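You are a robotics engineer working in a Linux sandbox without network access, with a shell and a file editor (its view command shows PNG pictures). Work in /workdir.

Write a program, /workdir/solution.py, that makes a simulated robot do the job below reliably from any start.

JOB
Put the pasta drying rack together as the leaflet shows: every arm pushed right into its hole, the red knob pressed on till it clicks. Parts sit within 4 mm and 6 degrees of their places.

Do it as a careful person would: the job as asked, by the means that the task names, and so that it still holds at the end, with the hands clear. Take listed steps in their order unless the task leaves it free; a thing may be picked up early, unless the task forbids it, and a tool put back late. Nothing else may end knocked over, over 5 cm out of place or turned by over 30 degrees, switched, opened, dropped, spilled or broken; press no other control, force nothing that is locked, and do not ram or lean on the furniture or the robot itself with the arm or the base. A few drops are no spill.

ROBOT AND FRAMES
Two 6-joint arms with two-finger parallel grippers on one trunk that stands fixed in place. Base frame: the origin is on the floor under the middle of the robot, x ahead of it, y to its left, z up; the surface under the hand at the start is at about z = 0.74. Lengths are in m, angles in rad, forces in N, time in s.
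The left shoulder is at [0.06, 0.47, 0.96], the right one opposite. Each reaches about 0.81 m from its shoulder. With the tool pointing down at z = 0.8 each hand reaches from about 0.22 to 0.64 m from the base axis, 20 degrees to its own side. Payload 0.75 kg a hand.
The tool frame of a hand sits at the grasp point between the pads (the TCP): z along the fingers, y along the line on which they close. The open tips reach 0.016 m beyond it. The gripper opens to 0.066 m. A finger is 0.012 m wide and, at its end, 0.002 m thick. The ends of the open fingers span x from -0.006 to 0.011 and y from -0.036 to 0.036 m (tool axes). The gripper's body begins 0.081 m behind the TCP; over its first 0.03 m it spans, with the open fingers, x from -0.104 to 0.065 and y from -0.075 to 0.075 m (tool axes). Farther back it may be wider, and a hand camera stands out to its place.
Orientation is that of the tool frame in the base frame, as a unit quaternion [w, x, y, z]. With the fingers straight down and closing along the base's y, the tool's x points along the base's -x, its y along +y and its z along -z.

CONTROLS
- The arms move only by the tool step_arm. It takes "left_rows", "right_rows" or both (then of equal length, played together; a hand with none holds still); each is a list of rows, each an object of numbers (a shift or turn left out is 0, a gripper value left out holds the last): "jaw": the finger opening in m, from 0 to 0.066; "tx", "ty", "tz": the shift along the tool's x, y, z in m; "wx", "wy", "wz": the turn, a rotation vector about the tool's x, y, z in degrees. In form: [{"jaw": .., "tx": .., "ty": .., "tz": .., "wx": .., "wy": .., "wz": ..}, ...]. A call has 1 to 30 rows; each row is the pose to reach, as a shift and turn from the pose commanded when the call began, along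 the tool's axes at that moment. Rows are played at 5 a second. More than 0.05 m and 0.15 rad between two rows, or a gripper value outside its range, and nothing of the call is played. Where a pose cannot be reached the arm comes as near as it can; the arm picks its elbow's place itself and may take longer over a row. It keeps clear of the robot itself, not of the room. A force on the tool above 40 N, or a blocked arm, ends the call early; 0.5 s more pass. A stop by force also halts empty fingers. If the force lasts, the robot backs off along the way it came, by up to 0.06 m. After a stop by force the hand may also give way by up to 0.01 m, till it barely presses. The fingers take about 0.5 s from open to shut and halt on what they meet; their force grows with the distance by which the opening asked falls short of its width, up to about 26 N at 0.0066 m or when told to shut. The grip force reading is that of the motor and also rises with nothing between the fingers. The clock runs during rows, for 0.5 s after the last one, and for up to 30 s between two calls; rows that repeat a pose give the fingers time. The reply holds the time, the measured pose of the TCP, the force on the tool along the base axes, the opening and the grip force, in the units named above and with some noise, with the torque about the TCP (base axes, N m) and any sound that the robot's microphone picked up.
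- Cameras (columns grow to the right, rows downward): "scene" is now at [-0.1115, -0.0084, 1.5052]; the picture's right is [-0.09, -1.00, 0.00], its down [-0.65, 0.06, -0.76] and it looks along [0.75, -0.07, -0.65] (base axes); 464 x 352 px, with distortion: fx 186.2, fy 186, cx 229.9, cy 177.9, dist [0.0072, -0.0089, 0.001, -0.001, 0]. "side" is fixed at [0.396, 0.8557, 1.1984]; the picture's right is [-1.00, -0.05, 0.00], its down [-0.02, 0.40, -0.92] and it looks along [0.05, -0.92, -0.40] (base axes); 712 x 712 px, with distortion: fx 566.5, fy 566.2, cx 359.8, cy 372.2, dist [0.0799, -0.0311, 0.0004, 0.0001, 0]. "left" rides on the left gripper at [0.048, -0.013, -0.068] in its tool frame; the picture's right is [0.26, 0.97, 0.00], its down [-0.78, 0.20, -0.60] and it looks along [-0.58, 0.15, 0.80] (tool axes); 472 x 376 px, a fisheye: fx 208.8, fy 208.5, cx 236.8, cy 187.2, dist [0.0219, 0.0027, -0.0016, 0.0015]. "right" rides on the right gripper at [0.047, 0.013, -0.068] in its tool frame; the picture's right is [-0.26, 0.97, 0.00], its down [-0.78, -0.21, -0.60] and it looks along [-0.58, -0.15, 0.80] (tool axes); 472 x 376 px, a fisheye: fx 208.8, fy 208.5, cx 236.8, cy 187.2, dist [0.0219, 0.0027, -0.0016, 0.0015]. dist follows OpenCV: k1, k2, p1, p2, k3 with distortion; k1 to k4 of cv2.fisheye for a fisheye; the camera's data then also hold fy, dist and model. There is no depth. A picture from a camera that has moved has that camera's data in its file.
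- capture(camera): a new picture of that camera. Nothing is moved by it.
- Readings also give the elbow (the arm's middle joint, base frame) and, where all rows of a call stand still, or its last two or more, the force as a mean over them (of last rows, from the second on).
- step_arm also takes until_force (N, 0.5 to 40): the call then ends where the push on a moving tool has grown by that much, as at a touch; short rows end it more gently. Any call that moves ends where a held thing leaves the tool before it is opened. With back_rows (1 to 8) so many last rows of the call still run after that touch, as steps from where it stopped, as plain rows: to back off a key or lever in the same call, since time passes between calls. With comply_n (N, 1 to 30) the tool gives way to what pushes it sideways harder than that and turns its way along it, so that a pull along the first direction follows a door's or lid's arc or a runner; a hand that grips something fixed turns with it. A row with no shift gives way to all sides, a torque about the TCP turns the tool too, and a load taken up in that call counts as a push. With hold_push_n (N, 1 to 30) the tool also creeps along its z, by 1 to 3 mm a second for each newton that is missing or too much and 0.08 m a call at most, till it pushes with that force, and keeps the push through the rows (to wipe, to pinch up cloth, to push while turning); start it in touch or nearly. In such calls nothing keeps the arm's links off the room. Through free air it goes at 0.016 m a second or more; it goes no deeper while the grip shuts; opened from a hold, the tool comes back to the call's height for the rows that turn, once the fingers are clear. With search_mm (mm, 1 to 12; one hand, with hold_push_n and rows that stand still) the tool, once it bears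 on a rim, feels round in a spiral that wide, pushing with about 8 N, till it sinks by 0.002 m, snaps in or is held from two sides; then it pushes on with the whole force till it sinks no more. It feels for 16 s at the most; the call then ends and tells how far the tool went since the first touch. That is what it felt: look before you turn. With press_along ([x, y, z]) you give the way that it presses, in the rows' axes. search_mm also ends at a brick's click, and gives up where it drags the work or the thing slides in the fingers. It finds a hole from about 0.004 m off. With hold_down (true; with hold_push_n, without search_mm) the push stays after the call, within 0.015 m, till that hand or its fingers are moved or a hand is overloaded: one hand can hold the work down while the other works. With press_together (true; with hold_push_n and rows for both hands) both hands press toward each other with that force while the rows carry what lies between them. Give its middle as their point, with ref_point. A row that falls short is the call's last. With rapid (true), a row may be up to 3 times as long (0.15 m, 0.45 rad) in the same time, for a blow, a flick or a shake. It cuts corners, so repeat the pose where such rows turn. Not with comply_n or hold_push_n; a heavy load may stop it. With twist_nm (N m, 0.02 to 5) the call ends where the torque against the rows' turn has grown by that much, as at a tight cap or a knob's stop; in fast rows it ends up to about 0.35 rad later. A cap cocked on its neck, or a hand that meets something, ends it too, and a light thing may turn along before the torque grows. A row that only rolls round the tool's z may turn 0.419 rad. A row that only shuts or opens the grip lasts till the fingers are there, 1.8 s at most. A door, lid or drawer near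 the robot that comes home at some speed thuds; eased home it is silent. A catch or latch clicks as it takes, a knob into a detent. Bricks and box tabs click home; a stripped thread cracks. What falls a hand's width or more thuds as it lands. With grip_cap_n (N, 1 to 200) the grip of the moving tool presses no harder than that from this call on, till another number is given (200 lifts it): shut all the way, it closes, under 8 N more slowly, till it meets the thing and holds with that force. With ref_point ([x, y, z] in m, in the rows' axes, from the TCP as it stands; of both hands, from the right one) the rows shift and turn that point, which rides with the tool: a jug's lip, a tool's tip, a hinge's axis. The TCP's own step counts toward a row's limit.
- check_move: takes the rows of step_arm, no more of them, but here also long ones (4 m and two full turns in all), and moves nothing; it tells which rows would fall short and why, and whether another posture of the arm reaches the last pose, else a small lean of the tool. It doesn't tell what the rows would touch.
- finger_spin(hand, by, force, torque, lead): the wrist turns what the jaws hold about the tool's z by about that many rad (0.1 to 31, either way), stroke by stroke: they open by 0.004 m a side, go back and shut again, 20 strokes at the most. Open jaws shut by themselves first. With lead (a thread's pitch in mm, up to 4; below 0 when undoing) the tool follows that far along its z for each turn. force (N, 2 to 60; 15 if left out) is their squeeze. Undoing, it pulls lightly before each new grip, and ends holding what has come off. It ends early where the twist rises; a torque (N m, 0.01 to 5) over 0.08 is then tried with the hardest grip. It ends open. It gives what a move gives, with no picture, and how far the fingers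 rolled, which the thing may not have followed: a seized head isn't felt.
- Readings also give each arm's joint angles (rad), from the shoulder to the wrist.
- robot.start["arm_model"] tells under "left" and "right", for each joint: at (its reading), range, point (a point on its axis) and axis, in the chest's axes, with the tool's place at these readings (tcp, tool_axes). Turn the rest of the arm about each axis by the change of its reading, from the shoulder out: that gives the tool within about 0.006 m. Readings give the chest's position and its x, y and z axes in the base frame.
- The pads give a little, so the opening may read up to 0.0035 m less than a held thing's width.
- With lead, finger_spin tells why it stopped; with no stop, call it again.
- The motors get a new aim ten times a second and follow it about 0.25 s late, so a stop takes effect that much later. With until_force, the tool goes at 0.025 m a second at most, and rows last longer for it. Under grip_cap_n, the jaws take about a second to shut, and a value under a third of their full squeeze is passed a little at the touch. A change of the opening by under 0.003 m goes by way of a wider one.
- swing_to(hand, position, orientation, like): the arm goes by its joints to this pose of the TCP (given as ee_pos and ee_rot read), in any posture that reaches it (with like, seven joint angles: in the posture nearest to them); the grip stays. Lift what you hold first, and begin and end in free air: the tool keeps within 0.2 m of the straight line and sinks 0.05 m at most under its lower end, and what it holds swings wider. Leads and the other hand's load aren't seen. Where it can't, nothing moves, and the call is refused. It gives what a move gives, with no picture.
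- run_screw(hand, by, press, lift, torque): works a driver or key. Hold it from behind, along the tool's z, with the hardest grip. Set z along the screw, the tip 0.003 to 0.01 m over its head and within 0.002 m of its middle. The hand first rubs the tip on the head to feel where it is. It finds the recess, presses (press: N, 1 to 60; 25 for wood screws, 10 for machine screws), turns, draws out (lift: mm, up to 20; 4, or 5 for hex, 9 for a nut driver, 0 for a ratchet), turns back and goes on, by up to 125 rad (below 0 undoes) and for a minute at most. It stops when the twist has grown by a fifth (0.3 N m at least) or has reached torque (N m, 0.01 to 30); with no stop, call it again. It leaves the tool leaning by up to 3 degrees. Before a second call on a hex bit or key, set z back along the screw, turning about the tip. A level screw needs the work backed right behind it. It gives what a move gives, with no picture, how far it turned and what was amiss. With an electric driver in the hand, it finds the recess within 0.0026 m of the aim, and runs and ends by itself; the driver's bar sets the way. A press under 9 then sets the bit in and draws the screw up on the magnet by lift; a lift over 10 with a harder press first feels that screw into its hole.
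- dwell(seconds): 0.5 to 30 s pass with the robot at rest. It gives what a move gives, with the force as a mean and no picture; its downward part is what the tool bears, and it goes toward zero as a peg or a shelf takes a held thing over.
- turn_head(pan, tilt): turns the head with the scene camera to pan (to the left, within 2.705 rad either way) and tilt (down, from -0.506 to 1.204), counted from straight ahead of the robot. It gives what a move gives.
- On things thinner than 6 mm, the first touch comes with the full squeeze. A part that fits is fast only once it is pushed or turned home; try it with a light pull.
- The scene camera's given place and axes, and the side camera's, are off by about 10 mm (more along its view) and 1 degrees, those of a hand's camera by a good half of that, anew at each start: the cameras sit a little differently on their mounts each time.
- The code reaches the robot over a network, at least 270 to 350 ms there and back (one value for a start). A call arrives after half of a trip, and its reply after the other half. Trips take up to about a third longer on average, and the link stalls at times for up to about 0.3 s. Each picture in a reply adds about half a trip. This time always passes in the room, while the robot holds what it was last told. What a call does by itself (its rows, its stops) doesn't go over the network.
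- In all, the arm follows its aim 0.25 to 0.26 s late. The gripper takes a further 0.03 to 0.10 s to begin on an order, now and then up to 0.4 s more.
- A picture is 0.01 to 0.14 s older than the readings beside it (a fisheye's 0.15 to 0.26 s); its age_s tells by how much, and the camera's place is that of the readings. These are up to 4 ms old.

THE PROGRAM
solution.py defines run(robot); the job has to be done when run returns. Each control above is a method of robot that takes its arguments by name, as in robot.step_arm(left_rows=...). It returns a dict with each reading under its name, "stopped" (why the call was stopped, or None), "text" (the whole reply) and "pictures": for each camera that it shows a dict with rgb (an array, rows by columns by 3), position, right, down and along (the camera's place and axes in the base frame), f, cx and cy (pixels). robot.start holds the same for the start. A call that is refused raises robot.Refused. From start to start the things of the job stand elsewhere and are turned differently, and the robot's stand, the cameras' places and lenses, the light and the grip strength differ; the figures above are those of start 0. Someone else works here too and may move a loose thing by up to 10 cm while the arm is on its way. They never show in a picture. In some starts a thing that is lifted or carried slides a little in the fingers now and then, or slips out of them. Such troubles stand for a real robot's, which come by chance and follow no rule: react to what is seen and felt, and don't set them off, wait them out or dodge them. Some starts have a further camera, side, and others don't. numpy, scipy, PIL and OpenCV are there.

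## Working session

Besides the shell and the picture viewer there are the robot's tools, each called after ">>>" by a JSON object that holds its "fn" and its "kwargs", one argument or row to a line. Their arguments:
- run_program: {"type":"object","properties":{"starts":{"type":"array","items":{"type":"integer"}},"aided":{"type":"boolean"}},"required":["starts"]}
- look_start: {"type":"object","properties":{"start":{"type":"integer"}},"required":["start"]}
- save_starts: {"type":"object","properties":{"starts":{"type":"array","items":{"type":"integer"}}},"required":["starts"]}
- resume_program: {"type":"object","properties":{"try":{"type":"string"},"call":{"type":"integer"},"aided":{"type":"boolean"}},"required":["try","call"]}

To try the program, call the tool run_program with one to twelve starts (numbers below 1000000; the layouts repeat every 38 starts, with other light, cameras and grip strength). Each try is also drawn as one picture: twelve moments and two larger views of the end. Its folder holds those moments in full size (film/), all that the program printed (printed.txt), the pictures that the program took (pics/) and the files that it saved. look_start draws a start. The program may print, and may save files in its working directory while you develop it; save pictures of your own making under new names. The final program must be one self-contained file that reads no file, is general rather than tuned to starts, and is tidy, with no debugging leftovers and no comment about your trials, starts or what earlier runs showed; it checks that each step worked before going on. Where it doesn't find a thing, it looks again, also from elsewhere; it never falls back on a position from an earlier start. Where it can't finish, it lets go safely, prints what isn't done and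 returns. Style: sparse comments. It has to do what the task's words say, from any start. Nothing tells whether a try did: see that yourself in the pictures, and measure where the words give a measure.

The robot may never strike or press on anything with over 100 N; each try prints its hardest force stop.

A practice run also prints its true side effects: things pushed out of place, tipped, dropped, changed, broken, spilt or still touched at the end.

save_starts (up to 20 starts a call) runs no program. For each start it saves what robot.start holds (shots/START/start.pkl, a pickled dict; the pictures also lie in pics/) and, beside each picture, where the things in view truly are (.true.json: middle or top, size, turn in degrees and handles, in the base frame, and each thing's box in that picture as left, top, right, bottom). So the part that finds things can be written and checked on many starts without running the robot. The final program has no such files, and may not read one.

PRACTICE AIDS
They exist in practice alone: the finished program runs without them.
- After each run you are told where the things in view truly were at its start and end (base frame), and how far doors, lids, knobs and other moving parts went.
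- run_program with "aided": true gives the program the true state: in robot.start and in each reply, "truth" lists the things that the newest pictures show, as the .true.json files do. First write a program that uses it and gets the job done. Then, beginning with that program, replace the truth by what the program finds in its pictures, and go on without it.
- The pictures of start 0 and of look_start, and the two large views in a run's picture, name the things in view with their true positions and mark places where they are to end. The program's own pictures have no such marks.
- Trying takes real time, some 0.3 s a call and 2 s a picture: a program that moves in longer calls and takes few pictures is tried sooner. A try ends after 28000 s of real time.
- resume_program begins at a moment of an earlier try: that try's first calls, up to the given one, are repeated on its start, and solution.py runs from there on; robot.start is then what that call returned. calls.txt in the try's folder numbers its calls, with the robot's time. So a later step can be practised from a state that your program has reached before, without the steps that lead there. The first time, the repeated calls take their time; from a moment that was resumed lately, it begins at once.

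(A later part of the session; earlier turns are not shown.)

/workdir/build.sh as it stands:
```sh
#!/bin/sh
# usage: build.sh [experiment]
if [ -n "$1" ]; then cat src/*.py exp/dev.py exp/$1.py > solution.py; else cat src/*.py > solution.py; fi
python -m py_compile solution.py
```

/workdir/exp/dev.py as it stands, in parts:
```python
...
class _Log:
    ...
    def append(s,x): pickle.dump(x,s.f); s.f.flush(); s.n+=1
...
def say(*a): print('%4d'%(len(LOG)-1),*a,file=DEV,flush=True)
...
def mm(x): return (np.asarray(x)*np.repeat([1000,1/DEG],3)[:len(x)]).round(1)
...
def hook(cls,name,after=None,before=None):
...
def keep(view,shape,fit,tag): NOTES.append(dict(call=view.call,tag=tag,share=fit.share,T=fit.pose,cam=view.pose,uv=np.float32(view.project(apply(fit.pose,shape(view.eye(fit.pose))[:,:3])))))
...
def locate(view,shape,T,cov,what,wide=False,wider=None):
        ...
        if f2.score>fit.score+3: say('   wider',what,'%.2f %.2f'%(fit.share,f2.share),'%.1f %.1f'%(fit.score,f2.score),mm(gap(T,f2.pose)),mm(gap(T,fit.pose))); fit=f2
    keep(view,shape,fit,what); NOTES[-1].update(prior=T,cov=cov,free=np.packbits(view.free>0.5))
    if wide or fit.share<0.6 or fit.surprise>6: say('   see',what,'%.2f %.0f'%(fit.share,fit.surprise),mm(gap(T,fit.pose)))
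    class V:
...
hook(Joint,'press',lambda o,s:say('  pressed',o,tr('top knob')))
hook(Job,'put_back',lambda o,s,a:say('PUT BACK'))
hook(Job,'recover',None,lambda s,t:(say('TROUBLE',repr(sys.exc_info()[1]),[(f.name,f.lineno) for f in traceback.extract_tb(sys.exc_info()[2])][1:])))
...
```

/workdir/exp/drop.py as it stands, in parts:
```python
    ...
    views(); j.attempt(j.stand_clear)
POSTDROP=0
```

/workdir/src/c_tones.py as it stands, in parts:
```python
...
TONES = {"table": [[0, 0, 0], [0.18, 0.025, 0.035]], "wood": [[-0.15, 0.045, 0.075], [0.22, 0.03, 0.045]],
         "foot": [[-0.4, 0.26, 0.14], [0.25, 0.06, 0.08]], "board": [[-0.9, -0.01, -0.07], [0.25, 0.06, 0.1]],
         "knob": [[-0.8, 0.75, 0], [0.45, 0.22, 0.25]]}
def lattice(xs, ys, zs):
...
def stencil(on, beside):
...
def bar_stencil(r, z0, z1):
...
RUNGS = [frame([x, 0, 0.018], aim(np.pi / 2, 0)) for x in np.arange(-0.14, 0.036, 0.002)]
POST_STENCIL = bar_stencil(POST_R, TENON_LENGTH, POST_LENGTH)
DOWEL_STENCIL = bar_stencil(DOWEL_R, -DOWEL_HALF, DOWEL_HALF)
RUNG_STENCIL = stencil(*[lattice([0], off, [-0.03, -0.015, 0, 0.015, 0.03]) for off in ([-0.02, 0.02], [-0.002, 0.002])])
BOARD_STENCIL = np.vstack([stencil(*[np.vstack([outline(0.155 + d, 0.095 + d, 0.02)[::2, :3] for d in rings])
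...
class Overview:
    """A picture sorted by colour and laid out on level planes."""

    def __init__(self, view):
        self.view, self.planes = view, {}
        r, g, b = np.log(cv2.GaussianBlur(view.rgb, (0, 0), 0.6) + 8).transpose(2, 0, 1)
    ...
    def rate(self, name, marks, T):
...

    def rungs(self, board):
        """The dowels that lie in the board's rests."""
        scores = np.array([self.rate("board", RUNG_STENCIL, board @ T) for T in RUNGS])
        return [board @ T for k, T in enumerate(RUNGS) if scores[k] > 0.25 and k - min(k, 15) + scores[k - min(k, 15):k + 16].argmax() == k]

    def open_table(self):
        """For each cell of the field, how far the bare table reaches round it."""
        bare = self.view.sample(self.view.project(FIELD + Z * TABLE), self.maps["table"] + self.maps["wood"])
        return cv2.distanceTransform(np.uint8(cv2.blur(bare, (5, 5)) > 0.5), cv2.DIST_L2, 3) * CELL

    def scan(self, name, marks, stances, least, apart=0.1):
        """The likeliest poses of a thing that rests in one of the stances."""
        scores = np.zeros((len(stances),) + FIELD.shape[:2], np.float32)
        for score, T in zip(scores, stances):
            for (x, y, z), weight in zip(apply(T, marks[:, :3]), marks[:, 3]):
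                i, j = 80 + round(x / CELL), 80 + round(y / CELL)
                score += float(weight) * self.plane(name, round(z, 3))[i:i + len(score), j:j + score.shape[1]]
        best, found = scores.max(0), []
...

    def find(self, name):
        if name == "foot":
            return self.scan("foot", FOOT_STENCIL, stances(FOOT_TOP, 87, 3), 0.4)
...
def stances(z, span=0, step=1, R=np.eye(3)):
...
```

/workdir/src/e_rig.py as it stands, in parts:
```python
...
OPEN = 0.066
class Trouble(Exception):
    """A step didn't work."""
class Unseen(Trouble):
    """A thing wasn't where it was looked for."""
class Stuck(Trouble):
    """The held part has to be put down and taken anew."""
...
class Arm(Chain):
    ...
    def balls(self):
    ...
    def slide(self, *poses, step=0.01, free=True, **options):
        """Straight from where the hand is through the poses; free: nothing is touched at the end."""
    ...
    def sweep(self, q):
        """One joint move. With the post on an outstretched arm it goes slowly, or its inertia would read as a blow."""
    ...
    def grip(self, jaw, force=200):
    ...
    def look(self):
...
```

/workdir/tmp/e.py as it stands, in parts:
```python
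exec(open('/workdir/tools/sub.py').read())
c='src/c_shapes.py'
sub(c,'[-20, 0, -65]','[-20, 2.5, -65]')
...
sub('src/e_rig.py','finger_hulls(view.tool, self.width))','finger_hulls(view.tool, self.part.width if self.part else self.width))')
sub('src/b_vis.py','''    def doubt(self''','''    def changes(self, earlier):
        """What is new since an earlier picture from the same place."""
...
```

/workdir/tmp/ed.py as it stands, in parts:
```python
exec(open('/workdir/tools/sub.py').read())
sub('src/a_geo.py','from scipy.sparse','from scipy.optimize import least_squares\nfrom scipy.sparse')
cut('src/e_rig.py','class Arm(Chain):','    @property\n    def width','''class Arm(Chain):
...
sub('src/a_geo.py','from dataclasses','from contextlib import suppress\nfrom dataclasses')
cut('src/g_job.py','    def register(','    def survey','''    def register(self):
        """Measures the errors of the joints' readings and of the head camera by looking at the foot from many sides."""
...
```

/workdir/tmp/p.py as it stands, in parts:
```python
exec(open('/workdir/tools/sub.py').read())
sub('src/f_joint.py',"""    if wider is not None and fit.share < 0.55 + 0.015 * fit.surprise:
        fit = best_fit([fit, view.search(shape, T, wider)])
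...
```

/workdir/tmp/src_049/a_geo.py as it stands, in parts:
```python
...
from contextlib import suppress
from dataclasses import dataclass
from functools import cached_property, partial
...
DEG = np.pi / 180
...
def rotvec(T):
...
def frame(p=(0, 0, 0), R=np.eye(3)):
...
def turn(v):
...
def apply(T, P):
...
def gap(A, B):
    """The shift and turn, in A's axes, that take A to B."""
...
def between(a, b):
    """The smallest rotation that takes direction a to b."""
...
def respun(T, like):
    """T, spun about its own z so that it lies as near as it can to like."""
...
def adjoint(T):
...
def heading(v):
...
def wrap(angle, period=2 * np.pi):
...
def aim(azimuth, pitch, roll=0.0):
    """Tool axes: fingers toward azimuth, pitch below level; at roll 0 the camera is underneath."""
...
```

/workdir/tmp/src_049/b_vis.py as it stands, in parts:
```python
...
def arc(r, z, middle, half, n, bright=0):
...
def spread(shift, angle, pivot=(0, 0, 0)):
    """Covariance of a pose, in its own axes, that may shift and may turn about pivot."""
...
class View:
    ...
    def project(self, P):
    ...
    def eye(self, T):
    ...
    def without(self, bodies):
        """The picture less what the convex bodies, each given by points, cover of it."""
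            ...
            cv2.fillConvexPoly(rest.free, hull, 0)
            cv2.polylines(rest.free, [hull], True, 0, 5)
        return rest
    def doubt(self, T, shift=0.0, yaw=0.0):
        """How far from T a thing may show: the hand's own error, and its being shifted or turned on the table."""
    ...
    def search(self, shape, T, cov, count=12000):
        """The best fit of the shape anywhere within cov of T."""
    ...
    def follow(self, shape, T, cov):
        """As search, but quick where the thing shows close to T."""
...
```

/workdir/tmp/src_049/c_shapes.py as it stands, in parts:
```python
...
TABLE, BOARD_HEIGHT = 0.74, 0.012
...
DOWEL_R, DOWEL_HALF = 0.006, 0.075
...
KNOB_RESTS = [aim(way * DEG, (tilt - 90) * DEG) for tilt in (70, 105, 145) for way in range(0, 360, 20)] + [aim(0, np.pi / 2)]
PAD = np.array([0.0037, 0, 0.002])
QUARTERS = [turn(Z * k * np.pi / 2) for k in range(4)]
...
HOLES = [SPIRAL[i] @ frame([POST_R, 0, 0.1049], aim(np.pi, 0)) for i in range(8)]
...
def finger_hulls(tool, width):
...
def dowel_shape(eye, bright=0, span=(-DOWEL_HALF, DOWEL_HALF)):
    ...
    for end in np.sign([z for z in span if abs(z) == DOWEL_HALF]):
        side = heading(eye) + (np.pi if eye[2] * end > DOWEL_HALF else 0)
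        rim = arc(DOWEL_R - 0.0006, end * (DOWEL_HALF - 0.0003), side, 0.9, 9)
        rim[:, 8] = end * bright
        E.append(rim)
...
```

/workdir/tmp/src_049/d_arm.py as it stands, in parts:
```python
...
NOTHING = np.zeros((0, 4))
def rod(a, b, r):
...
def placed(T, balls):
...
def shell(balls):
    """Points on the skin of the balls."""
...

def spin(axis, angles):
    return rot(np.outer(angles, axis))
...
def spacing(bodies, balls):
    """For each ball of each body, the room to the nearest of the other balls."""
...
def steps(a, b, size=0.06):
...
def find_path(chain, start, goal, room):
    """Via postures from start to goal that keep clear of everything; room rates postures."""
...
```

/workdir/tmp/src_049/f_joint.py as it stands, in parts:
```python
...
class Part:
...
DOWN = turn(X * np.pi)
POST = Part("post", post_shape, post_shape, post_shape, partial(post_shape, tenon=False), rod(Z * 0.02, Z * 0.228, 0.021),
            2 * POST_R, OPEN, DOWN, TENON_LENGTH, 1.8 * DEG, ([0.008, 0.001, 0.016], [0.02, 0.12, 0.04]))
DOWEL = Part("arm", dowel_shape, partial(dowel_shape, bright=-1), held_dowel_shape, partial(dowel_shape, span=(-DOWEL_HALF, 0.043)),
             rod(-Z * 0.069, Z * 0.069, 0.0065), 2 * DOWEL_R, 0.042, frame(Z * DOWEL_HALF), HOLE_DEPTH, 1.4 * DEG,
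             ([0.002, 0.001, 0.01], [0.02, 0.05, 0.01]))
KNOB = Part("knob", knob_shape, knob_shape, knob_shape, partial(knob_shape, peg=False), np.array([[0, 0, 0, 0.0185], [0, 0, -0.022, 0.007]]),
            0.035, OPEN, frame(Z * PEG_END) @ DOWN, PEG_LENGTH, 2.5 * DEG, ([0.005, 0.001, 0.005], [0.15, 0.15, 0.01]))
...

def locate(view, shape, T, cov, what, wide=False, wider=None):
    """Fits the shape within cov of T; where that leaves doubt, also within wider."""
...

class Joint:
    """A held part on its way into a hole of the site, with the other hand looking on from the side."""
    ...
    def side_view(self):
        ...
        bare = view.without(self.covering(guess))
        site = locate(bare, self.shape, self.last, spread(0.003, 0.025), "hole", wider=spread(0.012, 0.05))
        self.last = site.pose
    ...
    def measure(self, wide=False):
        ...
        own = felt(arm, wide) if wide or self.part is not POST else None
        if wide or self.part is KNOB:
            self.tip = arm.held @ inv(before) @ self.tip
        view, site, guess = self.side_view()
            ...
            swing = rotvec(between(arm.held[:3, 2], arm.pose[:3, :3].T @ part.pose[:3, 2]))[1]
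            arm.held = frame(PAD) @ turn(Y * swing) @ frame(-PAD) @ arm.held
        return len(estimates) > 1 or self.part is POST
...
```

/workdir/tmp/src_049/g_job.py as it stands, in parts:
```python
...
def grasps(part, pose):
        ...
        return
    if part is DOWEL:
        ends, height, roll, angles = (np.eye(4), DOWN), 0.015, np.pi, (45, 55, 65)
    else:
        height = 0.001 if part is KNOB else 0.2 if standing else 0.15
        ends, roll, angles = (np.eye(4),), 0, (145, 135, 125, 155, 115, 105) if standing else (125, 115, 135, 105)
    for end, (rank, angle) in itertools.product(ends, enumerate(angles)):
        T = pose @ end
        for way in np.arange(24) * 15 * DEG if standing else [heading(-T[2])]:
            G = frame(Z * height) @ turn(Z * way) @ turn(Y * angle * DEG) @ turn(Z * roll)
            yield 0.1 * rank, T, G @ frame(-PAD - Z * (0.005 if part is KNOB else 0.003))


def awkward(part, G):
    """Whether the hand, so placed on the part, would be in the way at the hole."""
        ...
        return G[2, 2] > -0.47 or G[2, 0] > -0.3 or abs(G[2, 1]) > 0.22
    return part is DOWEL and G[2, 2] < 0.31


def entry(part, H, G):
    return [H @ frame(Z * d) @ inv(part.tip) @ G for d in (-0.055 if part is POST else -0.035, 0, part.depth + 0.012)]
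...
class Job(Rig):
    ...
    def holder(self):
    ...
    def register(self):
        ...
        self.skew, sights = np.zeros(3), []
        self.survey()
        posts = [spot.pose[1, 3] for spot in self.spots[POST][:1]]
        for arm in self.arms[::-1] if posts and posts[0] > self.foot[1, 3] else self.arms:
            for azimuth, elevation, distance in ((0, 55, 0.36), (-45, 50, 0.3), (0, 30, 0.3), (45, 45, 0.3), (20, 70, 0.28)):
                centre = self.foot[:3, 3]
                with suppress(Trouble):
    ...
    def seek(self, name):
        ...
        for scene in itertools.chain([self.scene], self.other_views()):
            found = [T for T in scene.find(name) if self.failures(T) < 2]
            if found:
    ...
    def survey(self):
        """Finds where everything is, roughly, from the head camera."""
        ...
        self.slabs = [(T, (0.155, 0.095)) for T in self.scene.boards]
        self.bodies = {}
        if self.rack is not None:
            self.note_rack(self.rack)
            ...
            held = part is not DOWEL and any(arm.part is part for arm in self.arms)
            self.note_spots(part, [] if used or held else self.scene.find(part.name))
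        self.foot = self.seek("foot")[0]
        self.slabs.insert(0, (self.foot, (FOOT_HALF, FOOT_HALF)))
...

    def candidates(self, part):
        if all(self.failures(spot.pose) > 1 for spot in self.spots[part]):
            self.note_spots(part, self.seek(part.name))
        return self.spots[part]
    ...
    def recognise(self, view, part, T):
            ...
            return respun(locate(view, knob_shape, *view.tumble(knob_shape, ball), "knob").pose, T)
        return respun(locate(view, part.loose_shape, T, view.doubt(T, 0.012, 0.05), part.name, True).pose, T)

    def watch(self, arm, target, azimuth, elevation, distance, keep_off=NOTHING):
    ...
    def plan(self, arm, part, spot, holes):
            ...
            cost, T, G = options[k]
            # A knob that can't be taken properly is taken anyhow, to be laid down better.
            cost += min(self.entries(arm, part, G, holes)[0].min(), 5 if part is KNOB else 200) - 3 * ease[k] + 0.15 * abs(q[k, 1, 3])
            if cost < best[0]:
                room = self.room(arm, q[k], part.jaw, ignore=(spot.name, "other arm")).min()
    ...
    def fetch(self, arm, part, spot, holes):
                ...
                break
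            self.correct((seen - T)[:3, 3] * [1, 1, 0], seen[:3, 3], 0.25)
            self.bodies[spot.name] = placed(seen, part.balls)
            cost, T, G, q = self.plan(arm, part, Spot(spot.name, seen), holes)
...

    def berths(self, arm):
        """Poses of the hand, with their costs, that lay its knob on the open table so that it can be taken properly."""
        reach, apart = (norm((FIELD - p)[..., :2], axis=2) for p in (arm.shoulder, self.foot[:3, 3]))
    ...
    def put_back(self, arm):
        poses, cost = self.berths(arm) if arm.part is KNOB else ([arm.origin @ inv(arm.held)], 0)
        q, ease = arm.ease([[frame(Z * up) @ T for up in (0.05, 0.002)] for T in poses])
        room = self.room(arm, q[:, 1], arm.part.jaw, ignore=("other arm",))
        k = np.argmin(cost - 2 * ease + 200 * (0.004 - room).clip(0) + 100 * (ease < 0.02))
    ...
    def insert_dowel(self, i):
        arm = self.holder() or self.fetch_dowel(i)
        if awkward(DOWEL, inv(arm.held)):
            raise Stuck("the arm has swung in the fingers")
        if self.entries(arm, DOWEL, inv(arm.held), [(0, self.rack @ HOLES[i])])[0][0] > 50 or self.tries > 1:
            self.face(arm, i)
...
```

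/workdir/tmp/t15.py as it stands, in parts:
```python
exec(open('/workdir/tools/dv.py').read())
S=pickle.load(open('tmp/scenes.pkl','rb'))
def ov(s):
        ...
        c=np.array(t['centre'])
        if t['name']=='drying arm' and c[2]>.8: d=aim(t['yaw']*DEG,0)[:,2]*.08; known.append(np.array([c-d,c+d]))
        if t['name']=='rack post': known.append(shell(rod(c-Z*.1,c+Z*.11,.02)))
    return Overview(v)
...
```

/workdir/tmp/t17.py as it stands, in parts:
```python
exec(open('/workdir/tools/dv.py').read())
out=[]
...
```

View /workdir/tmp/a.png

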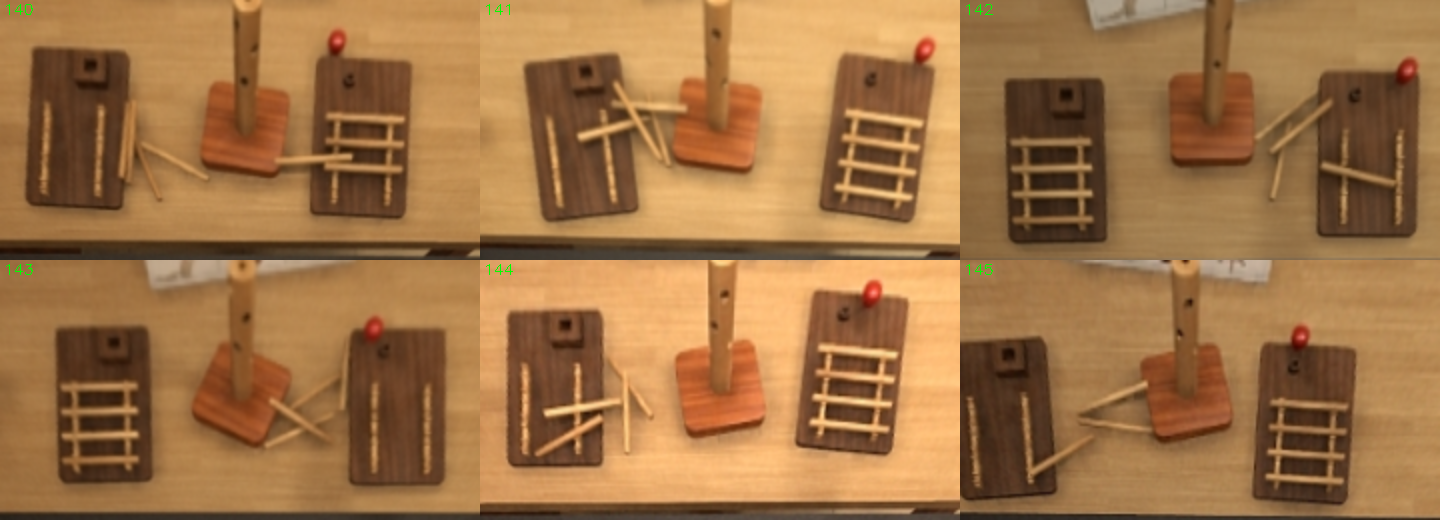

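```bash
cd /workdir && cat > tmp/t18.py <<'E'
exec(open('/workdir/tools/dv.py').read())
D=pickle.load(open('tmp/drops050.pkl','rb')); S=pickle.load(open('tmp/scenes.pkl','rb'))
def ov(s):
    if isinstance(s[3],dict): v=View(s[2],s[3]['cam']); v.free=np.float32(np.unpackbits(s[3]['free'])[:v.free.size].reshape(v.free.shape))
    else: v=View(s[2]); v.pose=frame(s[3])@v.pose
    known=[]
    for t in s[4]:
        c=np.array(t['centre'])
        if t['name']=='drying arm' and c[2]>.8: d=aim(t['yaw']*DEG,0)[:,2]*.08; known.append(np.array([c-d,c+d]))
        if t['name']=='rack post': known.append(shell(rod(c-Z*.1,c+Z*.11,.02)))
    return Overview(v),known
def strays(self,known,K,c0,boards):
    view=self.view
    light=self.tone[...,0]
    disc = cv2.getStructuringElement(cv2.MORPH_ELLIPSE, (2*K+1,)*2 if view.fisheye else (K,K))
    thin = light - cv2.morphologyEx(light, cv2.MORPH_OPEN, disc)
    rails = [apply(T, [[-0.135, y, 0.008], [0.035, y, 0.008]]) for T in boards for y in (-0.047, 0.047)]
    self.maps["thin"] = thin ** 2 / (thin ** 2 + c0 ** 2) * view.without(rails + known).free; self.planes={}
    return self.scan("thin", DOWEL_STENCIL, stances(TABLE + 0.016, 176, 4, aim(0, 0)), 0.15, 0.06)
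for K,c0 in ((5,.08),(7,.08),(7,.15)):
  tp=[];fp=[];miss=0;boards=None
  for s in D+S[::9]:
    o,known=ov(s); hand=isinstance(s[3],dict)
    if hand: continue
    boards=o.boards; R=o.find('arm')
    known+=[apply(T,[-Z*.075,Z*.075]) for T in R]
    td=[t for t in s[4] if t['name']=='drying arm' and .7<t['centre'][2]<.8]
    F=strays(o,known,K,c0,boards); sc=[float(o.rate('thin',DOWEL_STENCIL,T)) for T in F]
    hit=lambda T,t:norm(T[:2,3]-t['centre'][:2])<.035 and abs(wrap(heading(T[:,2])-t['yaw']*DEG,np.pi))<.2
    lost=[t for t in td if not any(hit(T,t) for T in R)]
    if len(lost)==1: tp.append(round(max([x for T,x in zip(F,sc) if hit(T,lost[0])]+[0]),2))
    if len(lost)<=1: fp.append(max([(round(x,2),T[:2,3].round(2).tolist(),round(heading(T[:,2])/DEG)) for T,x in zip(F,sc) if not any(hit(T,t) for t in td)]+[(0,)]))
  print(K,c0,'tp',tp,'\n fp',np.percentile([f[0] for f in fp],[50,75,90,100]),sorted(fp)[-5:])
E
python tmp/t18.py
```

```text
5 0.08 tp [0, 0.61, 0.73, 0, 0.66, 0.68, 0.66, 0, 0] 
 fp [0.83 0.88 0.89 0.91] [(0.9, [0.22, -0.38], 92), (0.9, [0.22, 0.62], 88), (0.9, [0.23, -0.24], 92), (0.91, [0.22, -0.27], 88), (0.91, [0.23, -0.24], 92)]
7 0.08 tp [0, 0, 0.73, 0, 0, 0.68, 0.68, 0, 0] 
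 fp [0.84 0.88 0.9  0.93] [(0.91, [0.21, -0.3], 88), (0.91, [0.22, -0.28], 88), (0.92, [0.23, -0.24], 92), (0.92, [0.23, -0.24], 92), (0.93, [0.22, 0.63], 88)]
7 0.15 tp [0, 0.58, 0.55, 0, 0.69, 0.53, 0.55, 0, 0] 
 fp [0.765 0.85  0.87  0.9  ] [(0.87, [0.22, 0.6], 92), (0.88, [0.21, -0.3], 88), (0.88, [0.23, -0.24], 92), (0.88, [0.23, -0.24], 92), (0.9, [0.22, 0.62], 88)]
```

```bash
cd /workdir && python - <<'E'
s=open('tmp/t18.py').read()
s=s.replace("def strays(","DOWEL_STENCIL=stencil(lattice([0],[0],np.linspace(-.07,.07,15)),lattice([0],[-0.004,0,0.004],[-.11,-.1,-.09,.09,.1,.11]))\nDOWEL_STENCIL=np.vstack([DOWEL_STENCIL,bar_stencil(DOWEL_R,-DOWEL_HALF,DOWEL_HALF)])*[1,1,1,.5]\nDOWEL_STENCIL[15:33,3]*=1.6\ndef strays(")
s=s.replace("((5,.08),(7,.08),(7,.15))","((5,.05),(5,.1),(7,.1))").replace("len(lost)==1: tp.append(","len(lost)==1 and s[0][:3]=='050': tp.append(")
open('tmp/t18.py','w').write(s)
E
python tmp/t18.py
```

```text
5 0.05 tp [0, 0.64, 0.83, 0, 0.64, 0.74, 0.72] 
 fp [0.72 0.78 0.83 0.92] [(0.83, [0.22, -0.26], 88), (0.83, [0.23, -0.24], 88), (0.89, [0.22, 0.6], 88), (0.89, [0.22, 0.6], 88), (0.92, [0.22, 0.63], 88)]
5 0.1 tp [0, 0.61, 0.7, 0, 0.66, 0.65, 0.64] 
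 fp [0.665 0.76  0.828 0.93 ] [(0.84, [0.22, -0.26], 88), (0.87, [0.2, -0.29], 88), (0.88, [0.22, 0.6], 88), (0.88, [0.22, 0.6], 88), (0.93, [0.22, 0.62], 88)]
7 0.1 tp [0, 0.54, 0.71, 0, 0.66, 0.63, 0.68] 
 fp [0.69   0.7625 0.839  0.95  ] [(0.84, [0.23, -0.24], 88), (0.86, [0.2, -0.29], 88), (0.91, [0.22, 0.6], 88), (0.91, [0.22, 0.6], 88), (0.95, [0.22, 0.63], 88)]
```

```bash
cd /workdir && python - <<'E'
s=open('tmp/t18.py').read()
s=s.replace("view.without(rails + known).free;","view.without(rails + known).free*cv2.erode(np.uint8(cv2.blur(sum(self.maps[k] for k in TONES),(5,5))>.4),np.ones((13,13)));")
s=s.replace("((5,.05),(5,.1),(7,.1))","((5,.05),(5,.1))")
s=s.replace("    if len(lost)<=1:","    if K==5 and c0==.1 and len(lost)==1 and s[0][:3]=='050': IM.append(crop(cv2.resize(np.dstack([o.view.rgb[...,2]*.6,o.view.rgb[...,1]*.4+150*o.maps['thin'],o.view.rgb[...,0]*.6]).astype(np.uint8),None,fx=3,fy=3),o.view.project(np.array(lost[0]['centre'])),150,3))\n    if len(lost)<=1:")
s='IM=[]\n'+s+'sheet(IM,4)\n'
open('tmp/t18.py','w').write(s)
E
python tmp/t18.py
```

```text
5 0.05 tp [0, 0.64, 0.83, 0, 0.64, 0.74, 0.72] 
 fp [0.66  0.72  0.749 0.78 ] [(0.76, [0.38, 0.02], 100), (0.77, [0.41, -0.02], 88), (0.77, [0.42, -0.06], 148), (0.78, [0.44, -0.06], 144), (0.78, [0.5, -0.01], 8)]
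5 0.1 tp [0, 0.61, 0.7, 0, 0.66, 0.65, 0.64] 
 fp [0.47 0.53 0.56 0.67] [(0.56, [0.44, -0.07], 144), (0.56, [0.44, -0.06], 144), (0.58, [0.28, -0.35], 168), (0.6, [0.38, 0.02], 100), (0.67, [0.28, -0.34], 164)]
```

View /workdir/tmp/a.png

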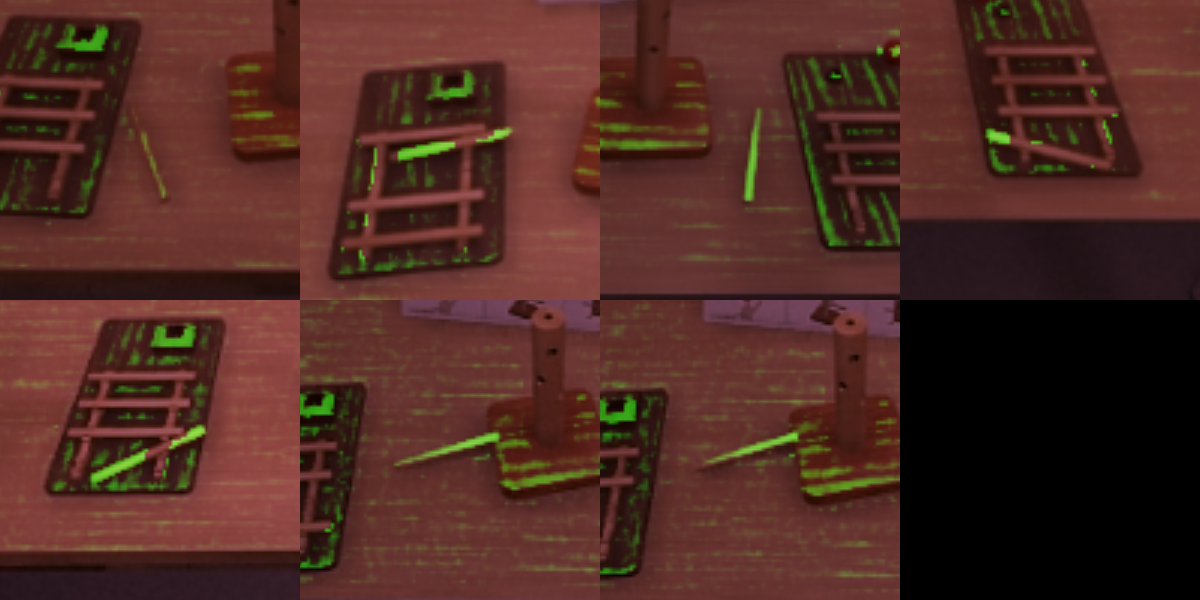

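```bash
cd /workdir && python - <<'E'
exec(open('/workdir/tools/sub.py').read())
sub('src/a_geo.py','from dataclasses import dataclass','from dataclasses import dataclass, replace')
sub('src/b_vis.py','cv2.polylines(rest.free, [hull], True, 0, 5)','cv2.polylines(rest.free, [hull], True, 0, 5 if self.fisheye else 2)')
f='src/c_tones.py'
sub(f,'''DOWEL_STENCIL = bar_stencil(DOWEL_R, -DOWEL_HALF, DOWEL_HALF)
''','''STRAY_STENCIL = stencil(lattice([0], [0], np.linspace(-0.07, 0.07, 15)),
                        np.vstack([lattice([0], [-0.004, 0, 0.004], [-0.11, -0.1, -0.09, 0.09, 0.1, 0.11]),
                                   lattice([0], [-0.015, 0.015], np.linspace(-0.07, 0.07, 8))]))
''')
sub(f,"def __init__(self, view):\n        self.view, self.planes = view, {}","def __init__(self, view):\n        self.view, self.planes = view, {}")
cut(f,'    def rungs(self','    def open_table','''    def rungs(self, board):
        """The dowels that lie square in the board's rests."""
        scores = np.array([[self.rate("board", RUNG_STENCIL, board @ T @ turn(X * a)) for a in (0, -0.25, 0.25)] for T in RUNGS])
        return [board @ T for k, T in enumerate(RUNGS)
                if scores[k, 0] > 0.25 and scores[max(k - 15, 0):k + 16].argmax() == 3 * min(k, 15)]

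    def strays(self, known):
        """Dowels that lie anywhere else: light, thin streaks that don't belong to the known balls."""
        light, size = self.tone[..., 0], 11 if self.view.fisheye else 5
        ridge = light - cv2.morphologyEx(light, cv2.MORPH_OPEN, cv2.getStructuringElement(cv2.MORPH_ELLIPSE, (size, size)))
        familiar = cv2.erode(np.uint8(cv2.blur(sum(self.maps[name] for name in TONES), (5, 5)) > 0.4), np.ones((13, 13)))
        pale = cv2.dilate(self.maps["table"] + self.maps["wood"], np.ones((3, 3)))
        free = self.view.without(shell(known).reshape(len(known), -1, 3)).free
        self.maps["streak"], self.planes = ridge ** 2 / (ridge ** 2 + 0.06 ** 2) * pale * familiar * free, {}
        return self.scan("streak", STRAY_STENCIL, stances(TABLE + 0.014, 176, 4, aim(0, 0)), 0.3, 0.06)

''')
sub(f,'    def find(self, name):\n','    def find(self, name, known):\n        if name == "stray arm":\n            return self.strays(known)\n')
sub('src/c_shapes.py','PAD = np','''RESTS = [frame([-0.126 + 0.048 * k, 0, 0.018], aim(np.pi / 2, 0)) for k in range(4)]
PAD = np''')
f='src/f_joint.py'
sub(f,'KNOB = Part(','STRAY = replace(DOWEL, name="stray arm", loose_shape=dowel_shape, jaw=0.032)\nKNOB = Part(')
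cut(f,'def locate(','class Joint','''def locate(view, shape, T, cov, what, wide=False, others=()):
    """Fits the shape within cov of T; where that leaves doubt, also near the other poses, each with its cov."""
    fit = view.search(shape, T, cov) if wide else view.follow(shape, T, cov)
    for other in others:
        if fit.share < 0.72:
            other = view.search(shape, *other)
            fit = other if other.score > fit.score + 3 else fit
    if fit.share < 0.45 + 0.015 * fit.surprise:
        raise Unseen(f"the {what} wasn't seen where it should be")
    return fit


def in_fingers(T, shift, angle):
    """Covariance of the pose T in the hand, in its own axes, for a part that shifts and turns between the pads."""
    A = adjoint(inv(T) @ frame(PAD, between(Z, T[:3, 2])))
    return A @ spread(shift, angle) @ A.T


def swung(held, angle):
    return frame(PAD) @ turn(Y * angle) @ frame(-PAD) @ held


def felt(arm, wide=True):
    """Looks how the held part sits in the fingers, where it may have slid or swung."""
    view = arm.look()
    guess, cov = view.tool @ arm.held, in_fingers(arm.held, *arm.part.slip)
    swings = [swung(arm.held, angle) for angle in (0, 0.5, -0.5, 1, -1, 1.5, 2)]
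    others = [(view.tool @ T, in_fingers(T, *arm.part.slip) + in_fingers(T, 0, Y * 0.25)) for T in swings]
    fit = locate(view, arm.part.shape, guess, cov if wide else cov / 3, "held " + arm.part.name, wide, others)
    arm.held = inv(view.tool) @ (fit.pose if arm.part is POST else respun(fit.pose, guess))
    return view, fit


''')
sub(f,'"hole", wider=spread(0.012, 0.05))','"hole", others=[(self.last, spread(0.012, 0.05))])')
sub(f,"arm.held = frame(PAD) @ turn(Y * swing) @ frame(-PAD) @ arm.held","arm.held = swung(arm.held, swing)")
sub(f,'''        if wide or self.part is KNOB:
            self.tip''','''        if awkward(self.part, inv(arm.held)):
            raise Stuck(f"the {self.part.name} has swung in the fingers")
        if wide or self.part is KNOB:
            self.tip''')
s=open('src/g_job.py').read(); a=s[s.index('def awkward'):s.index('def entry')]
sub('src/g_job.py',a,''); sub(f,'class Joint:',a.replace('    return part is DOWEL and G[2, 2] < 0.31','    return part is STRAY or part is DOWEL and G[2, 2] < 0.31')+'class Joint:')
f='exp/dev.py'
cut(f,'def locate(',"    keep(view,shape,fit,what)",'''def locate(view,shape,T,cov,what,wide=False,others=()):
    fit=view.search(shape,T,cov) if wide else view.follow(shape,T,cov)
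    for o in others:
      if fit.share<0.72:
        f2=view.search(shape,*o)
        if f2.score>fit.score+3: say('   wider',what,'%.2f %.2f'%(fit.share,f2.share),'%.1f %.1f'%(fit.score,f2.score),mm(gap(T,f2.pose)),mm(gap(T,fit.pose))); fit=f2
''')
E
cat > tmp/t19.py <<'E'
exec(open('/workdir/tools/dv.py').read())
import types
ims=[];lab=[];n=0
for d in sorted(glob.glob('runs/04[679]_*')):
    N=[x for x in notes(d[5:]) if x['tag'].startswith('held') and x['share']<.66 and 'prior' in x]
    if not N: continue
    L=load(d[5:]); st=pickle.loads(list(pickle.load(open(d+'/states.pkl','rb')).values())[-1])[2]
    for x in N[:int(sys.argv[1]) if '132' not in d else 9]:
        part={'held arm':DOWEL,'held post':POST,'held knob':KNOB}[x['tag']]
        if part is KNOB and d<'runs/048': continue
        side=list(L[x['call']][2]['pictures'])[0]; mount=st['arms'][side=='right']['mount']
        w=[o for _,_,o in L[:x['call']] if 'left_ee_pos' in o][-1][side+'_width']
        v=View(L[x['call']][2]['pictures'][side],x['cam']); v.tool=v.pose@inv(mount); v=v.without(finger_hulls(v.tool,w))
        held=inv(v.tool)@x['prior']; arm=types.SimpleNamespace(look=lambda:v,held=held,part=part)
        try: _,f=felt(arm); r='%.2f %.0f swing %.0f'%(f.share,f.score,rotvec(between(held[:3,2],arm.held[:3,2]))[1]/DEG)
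        except Unseen: r='unseen'; f=None
        print(d[5:],x['call'],x['tag'],'%.2f ->'%x['share'],r)
        if '132' in d: ims.append(draw(v,[(part.shape,f.pose)] if f else [],1)); lab.append(r)
sheet(ims,3,labels=lab)
E
python tmp/t19.py 2 | cut -c5-
```

```text
start81 278 held arm 0.65 -> 0.66 12 swing 2
start81 353 held arm 0.60 -> 0.66 7 swing 3
start86 366 held arm 0.62 -> 0.56 7 swing 1
start87 123 held arm 0.64 -> 0.68 9 swing -1
start87 273 held arm 0.58 -> 0.61 7 swing 0
start106 405 held arm 0.58 -> 0.63 8 swing 1
start107 279 held arm 0.54 -> 0.53 5 swing 2
start107 425 held arm 0.47 -> 0.46 5 swing 1
start128 370 held arm 0.55 -> 0.61 5 swing 4
start128 382 held arm 0.65 -> 0.78 15 swing -2
start129 683 held arm 0.62 -> 0.62 9 swing 0
start130 246 held arm 0.51 -> 0.59 6 swing -2
start130 254 held arm 0.51 -> 0.53 7 swing 0
start132 211 held arm 0.40 -> unseen
start132 226 held arm 0.43 -> unseen
start132 241 held arm 0.42 -> 0.86 6 swing 76
start132 256 held arm 0.41 -> unseen
start132 275 held arm 0.35 -> unseen
start132 559 held arm 0.65 -> 0.65 11 swing 1
start134 403 held arm 0.65 -> 0.68 11 swing -2
```

```bash
cd /workdir && python - <<'E'
exec(open('/workdir/tools/sub.py').read())
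cut('src/c_shapes.py',"        side = heading(eye) + (np.pi if eye[2] * end","        rim[:, 8]","""        facing = eye[2] * end > DOWEL_HALF
        half, n = (np.pi, 20) if eye[2] * end > DOWEL_HALF + 0.3 * norm(eye[:2]) and not bright else (0.9, 9)
        rim = arc(DOWEL_R - 0.0006, end * (DOWEL_HALF - 0.0003), heading(eye) + np.pi * facing, half, n)
""")
E
cat > tmp/t20.py <<'E'
exec(open('/workdir/tools/dv.py').read())
d='049_start132'; L=load(d); st=pickle.loads(list(pickle.load(open('runs/'+d+'/states.pkl','rb')).values())[-1])[2]; ims=[];lab=[]
for x in notes(d):
    if x['tag']=='held arm' and x['call'] in (211,226,256):
        mount=st['arms'][1]['mount']; v=View(L[x['call']][2]['pictures']['right'],x['cam']); v.tool=v.pose@inv(mount); v=v.without(finger_hulls(v.tool,.0107))
        held=inv(v.tool)@x['prior']; fs=[]
        for a in (0,.5,1,1.5,2):
            T=swung(held,a); f=v.search(dowel_shape,v.tool@T,in_fingers(T,*DOWEL.slip)+in_fingers(T,0,Y*.25)); fs.append(f)
            print(x['call'],a,'%.2f %.1f %.1f'%(f.share,f.score,f.surprise),(inv(v.tool)@f.pose)[:3,2:].T.round(3).tolist())
        ims.append(draw(v,[(dowel_shape,f.pose) for f in fs[2:4]],1))
sheet(ims,3)
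E
python tmp/t20.py
```

```text
211 0 0.39 -1.4 4.3 [[0.935, -0.017, 0.353], [-0.014, -0.003, -0.008]]
211 0.5 0.46 -0.4 5.9 [[0.9, 0.022, 0.436], [-0.019, -0.003, -0.01]]
211 1 0.68 -0.4 8.5 [[0.815, -0.027, -0.579], [-0.003, 0.001, 0.016]]
211 1.5 0.58 4.4 6.1 [[0.782, -0.007, -0.623], [-0.01, 0.0, 0.023]]
211 2 0.57 1.4 8.8 [[0.756, 0.009, -0.655], [-0.009, -0.001, 0.023]]
226 0 0.62 -2.1 15.1 [[0.97, -0.012, 0.242], [-0.02, -0.005, -0.01]]
226 0.5 0.35 -3.2 5.6 [[0.906, 0.044, 0.422], [-0.003, -0.003, -0.002]]
226 1 0.33 -4.5 6.9 [[0.446, 0.01, -0.895], [-0.002, 0.0, 0.011]]
226 1.5 0.69 6.6 8.1 [[0.747, -0.006, -0.665], [-0.009, -0.0, 0.026]]
226 2 0.63 4.3 8.1 [[0.727, 0.01, -0.687], [-0.008, -0.001, 0.026]]
256 0 0.36 -2.1 5.0 [[0.891, 0.027, 0.453], [-0.004, -0.003, -0.004]]
256 0.5 0.43 -0.3 5.9 [[0.884, 0.012, 0.468], [0.001, -0.003, -0.004]]
256 1 0.47 1.7 3.8 [[0.661, 0.003, -0.751], [0.001, 0.0, 0.014]]
256 1.5 0.42 1.9 2.4 [[0.811, -0.004, -0.586], [-0.018, 0.0, 0.022]]
256 2 0.58 1.1 9.1 [[0.697, 0.0, -0.717], [-0.011, 0.0, 0.029]]
```

View /workdir/tmp/a.png

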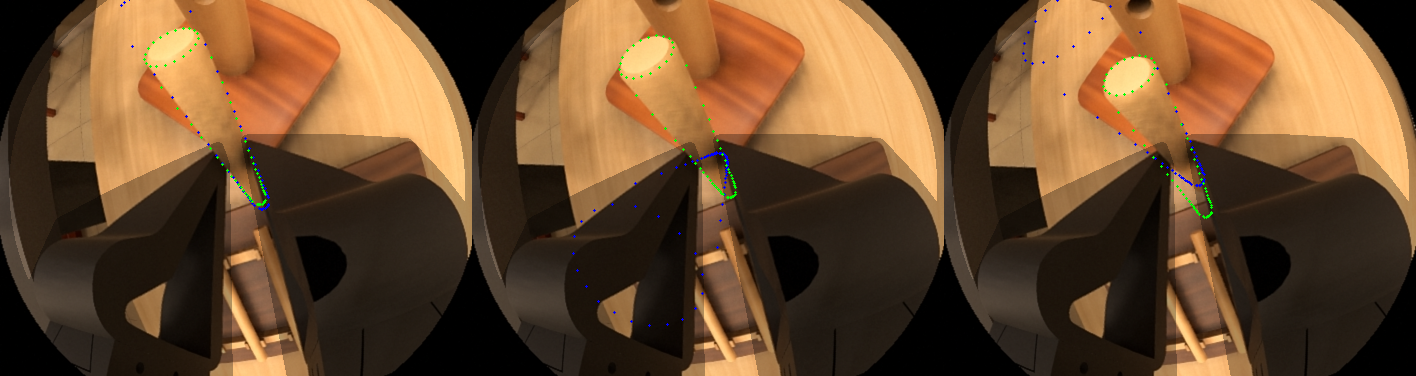

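```bash
cd /workdir && python - <<'E'
exec(open('/workdir/tools/sub.py').read())
sub('src/f_joint.py',"in_fingers(T, 0, Y * 0.25)) for T in swings","in_fingers(T, [0.006, 0, 0.006], Y * 0.25)) for T in swings")
f='src/g_job.py'
sub(f,'''    if part is DOWEL:
        ends, height, roll, angles = (np.eye(4), DOWN), 0.015, np.pi, (45, 55, 65)
    else:
        height = 0.001 if part is KNOB else 0.2 if standing else 0.15
        ends, roll, angles = (np.eye(4),), 0, (145, 135, 125, 155, 115, 105) if standing else (125, 115, 135, 105)
    for end, (rank, angle) in itertools.product(ends, enumerate(angles)):
        T = pose @ end
        for way in np.arange(24) * 15 * DEG if standing else [heading(-T[2])]:
            G = frame(Z * height) @ turn(Z * way) @ turn(Y * angle * DEG) @ turn(Z * roll)
            yield 0.1 * rank, T, G @ frame(-PAD - Z * (0.005 if part is KNOB else 0.003))
''','''    ends, roll, back = (np.eye(4), DOWN), np.pi, 0.003
    if part is DOWEL:
        heights, angles = (0.015, 0.005, 0.025), (45, 55, 65)
    elif part is STRAY:
        heights, angles, back = (0, 0.012, -0.012, 0.024, -0.024), (75, 65, 85, 55), 0.007
    else:
        heights, ends, roll = (0.001 if part is KNOB else 0.2 if standing else 0.15,), (np.eye(4),), 0
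        angles, back = (145, 135, 125, 155, 115, 105) if standing else (125, 115, 135, 105), 0.005 if part is KNOB else 0.003
    for end, height, (rank, angle) in itertools.product(ends, heights, enumerate(angles)):
        T = pose @ end
        for way in np.arange(24) * 15 * DEG if standing else [heading(-T[2])]:
            G = frame(Z * height) @ turn(Z * way) @ turn(Y * angle * DEG) @ turn(Z * roll)
            yield 0.1 * rank + 25 * abs(height - heights[0]), T, G @ frame(-PAD - Z * back)
''')
sub(f,"found = [T for T in scene.find(name) if","found = [T for T in scene.find(name, self.known()) if")
sub(f,'''        self.bodies = {}
        if self.rack''','''        self.bodies = {f"rails {k}": placed(T, RAILS) for k, T in enumerate(self.scene.boards)}
        if self.rack''')
sub(f,"self.scene.find(part.name))\n","self.scene.find(part.name, NOTHING))\n        self.note_spots(STRAY, self.scene.strays(self.known()) if self.missing() else [])\n")
sub(f,'''    def candidates(self, part):
        if all(self.failures(spot.pose) > 1 for spot in self.spots[part]):
''','''    def known(self):
        return np.vstack([NOTHING] + [balls for name, balls in self.bodies.items() if not name.startswith("stray")])

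    def missing(self):
        """Whether an arm is neither in the rack, nor in a rest, nor in a hand."""
        return self.rack is not None and self.count + len(self.spots[DOWEL]) + bool(self.holder()) < len(HOLES)

    def promising(self, part):
        return any(self.failures(spot.pose) < 2 for spot in self.spots[part])

    def candidates(self, part):
        if not self.promising(part):
''')
sub(f,'''        return respun(locate(view, part.loose_shape, T, view.doubt(T, 0.012, 0.05), part.name, True).pose, T)
''','''        cov = view.doubt(T, 0.012, 0.05) + spread([0.008, 0.008, 0.015], [0.08, 0.08, 0]) * (part is STRAY)
        return respun(locate(view, part.loose_shape, T, cov, part.name, True).pose, T)
''')
sub(f,'''            # A knob that can't be taken properly is taken anyhow, to be laid down better.
            cost += min(self.entries(arm, part, G, holes)[0].min(), 5 if part is KNOB else 200) - 3 * ease[k] + 0.15 * abs(q[k, 1, 3])
''','''            cost += 0.15 * abs(q[k, 1, 3]) - 3 * ease[k]
            if holes:
                # A knob that can't be taken properly is taken anyhow, to be laid down better.
                cost += min(self.entries(arm, part, G, holes)[0].min(), 5 if part is KNOB else 200)
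''')
sub(f,'''            self.correct((seen - T)[:3, 3] * [1, 1, 0], seen[:3, 3], 0.25)
''','''            if part is not STRAY and norm((seen - T)[:2, 3]) < 0.018:
                self.correct((seen - T)[:3, 3] * [1, 1, 0], seen[:3, 3], 0.25)
''')
sub(f,'''    def berths(self, arm):
''','''    def free_rests(self, arm):
        """Poses of the hand, with their costs, that lay its dowel in a rest. One that hangs swings level as it lands."""
        held = swung(arm.held, min(120 * DEG - np.arccos(arm.held[2, 2]), 0))
        G = inv(held)
        G = frame(-Z * (G[2, 3] - np.clip(G[2, 3], -0.025, 0.025))) @ turn(-Z * heading(G[:, 2])) @ G
        rests = [board @ rest @ end for board in self.scene.boards for rest in RESTS for end in (np.eye(4), turn(X * np.pi))]
        loose = np.vstack([NOTHING] + [balls for name, balls in self.bodies.items() if "arm" in name])
        room = spacing(np.array([placed(T, DOWEL.balls) for T in rests]), loose).min(1)
        return [T @ G for T in rests], 200 * (0.02 - room).clip(0)

    def berths(self, arm):
''')
sub(f,'''        poses, cost = self.berths(arm) if arm.part is KNOB else ([arm.origin @ inv(arm.held)], 0)
        q, ease = arm.ease([[frame(Z * up) @ T for up in (0.05, 0.002)] for T in poses])
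''','''        with suppress(Unseen):
            felt(arm)
        if arm.part is POST:
            poses, cost = [arm.origin @ inv(arm.held)], 0
        else:
            poses, cost = self.berths(arm) if arm.part is KNOB else self.free_rests(arm)
        q, ease = arm.ease([[frame(Z * up) @ T for up in (0.09, 0.002)] for T in poses])
''')
sub(f,'''        if awkward(DOWEL, inv(arm.held)):
            raise Stuck("the arm has swung in the fingers")
''','''        if awkward(arm.part, inv(arm.held)):
            raise Stuck("the arm sits badly in the fingers")
''')
sub(f,'''        self.survey()
        if self.count == i or len''','''        self.survey()
        if self.missing() and not self.holder() and (self.promising(STRAY) or not self.promising(DOWEL) and self.tries % 2):
            self.put_back(self.fetch_any(STRAY, []))
            self.survey()
        if self.count == i or len''')
sub('src/d_arm.py','''def spin(axis''','''RAILS = np.vstack([rod([-0.135, y, 0.009], [0.028, y, 0.009], 0.008) for y in (-0.047, 0.047)])


def spin(axis''')
E
python tmp/t19.py 0; grep -n "origin\|Stuck\|name != \"rack\"" src/*.py | cut -c1-170
```

```text
049_start132 211 held arm 0.40 -> 0.72 14 swing 75
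049_start132 226 held arm 0.43 -> 0.78 15 swing 77
049_start132 241 held arm 0.42 -> 0.76 16 swing 78
049_start132 256 held arm 0.41 -> 0.76 15 swing 80
049_start132 275 held arm 0.35 -> unseen
049_start132 559 held arm 0.65 -> 0.65 11 swing 1
src/e_rig.py:14:class Stuck(Trouble):
src/e_rig.py:44:        self.part = self.held = self.origin = None
src/f_joint.py:118:            self.arm.held, self.arm.origin = self.arm.held @ SPIRAL[best], self.arm.origin @ SPIRAL[best]
src/f_joint.py:126:            raise Stuck(f"the {self.part.name} has swung in the fingers")
src/g_job.py:178:            if name != "rack" and norm(balls[:, :3].mean(0) - near) < radius:
src/g_job.py:288:        arm.part, arm.origin = part, arm.pose @ arm.held
src/g_job.py:334:            poses, cost = [arm.origin @ inv(arm.held)], 0
src/g_job.py:358:                raise Stuck(f"the {part.name} can't be brought to its hole like this")
src/g_job.py:388:                     for name, balls in self.bodies.items() if name != "rack"})
src/g_job.py:522:            raise Stuck("the arm sits badly in the fingers")
src/g_job.py:622:        if self.holder() and (isinstance(trouble, Stuck) or self.tries == 3):
```

```bash
cd /workdir && python - <<'E'
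exec(open('/workdir/tools/sub.py').read())
sub('src/f_joint.py',"        if awkward(self.part, inv(arm.held)):\n            raise Stuck(f\"the {self.part.name} has swung in the fingers\")","        if self.part is DOWEL and awkward(DOWEL, inv(arm.held)):\n            raise Stuck(\"the arm has swung in the fingers\")")
sub('src/g_job.py',"for board in self.scene.boards for rest in RESTS for end in (np.eye(4), turn(X * np.pi))]","for board, _ in self.slabs[1:] for rest in RESTS for end in (np.eye(4), DOWN)]")
sub('exp/dev.py',"hook(Job,'put_back',lambda o,s,a:say('PUT BACK'))","""def loose(): return [(t['name'][-4:],t['centre'],t['yaw']) for t in ROB[0].truth if t['name'] in('drying arm','rack post') and t['centre'][2]<.8 and not .7685<t['centre'][2]<.7715]
hook(Job,'put_back',lambda o,s,a:say('PUT BACK'))
hook(Job,'survey',lambda o,s:(s.spots[STRAY] or loose()) and say('  STRAYS',[(x.pose[:2,3].round(3).tolist(),round(heading(x.pose[:,2])/DEG)) for x in s.spots[STRAY]],loose()))""")
E
cat > exp/chaos.py <<'E'
# post and three dowels, with drops and swings put in on purpose
import zlib
def main(r):
    rng=np.random.default_rng(zlib.crc32(r.start['pictures']['scene']['rgb'].tobytes())); j=Job(r); todo=[]
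    def before_bring(s,arm,holes,*a):
        if todo and todo[0]=='drop':
            todo.pop(0); c,q=s.entries(arm,arm.part,inv(arm.held),holes())
            route=find_path(arm,arm.q,q[c.argmin(),0],lambda q:j.room(arm,q,arm.width,arm.load))
            path=[q for a,b in zip(route,route[1:]) for q in steps(a,b,0.1)]; n=int(rng.integers(len(path)))
            for q in path[:n+1][::-1][::4][::-1]: arm.sweep(q)
            say('DROP at',arm.pose[:3,3]); arm.grip(min(arm.width+0.012,OPEN)); arm.slide(arm.pose@frame(-Z*.03)); arm.grip(0); raise Trouble('dropped')
    def after_grip(o,s,arm,part,*a):
        if todo and todo[0]=='swing' and part is DOWEL:
            todo.pop(0); a=rng.uniform(30,125-np.arccos(o[2,2])/DEG); say('SWING %.0f'%a); arm.grip(.02)
            with suppress(Trouble): arm.slide(*[arm.pose@swung(np.eye(4),-t*DEG) for t in np.linspace(0,a,8)])
            arm.grip(0)
    hook(Job,'bring',None,before_bring); hook(Job,'close_on',after_grip)
    A=list(j.agenda().values())
    try:
        for s in A[:3]: j.attempt(s)
        if POSTDROP: todo.append('drop')
        j.attempt(A[3])
        for s,t in zip(A[4:],() if POSTDROP else ('drop','swing','drop')): todo[:]=[t]; j.attempt(s)
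    except Trouble as t: print('GAVE UP',t)
    j.attempt(j.stand_clear); j.survey()
POSTDROP=0
E
sed 's/POSTDROP=0/POSTDROP=1/' exp/chaos.py > exp/chaospost.py; ./build.sh chaos
```

```text
(no output)
```

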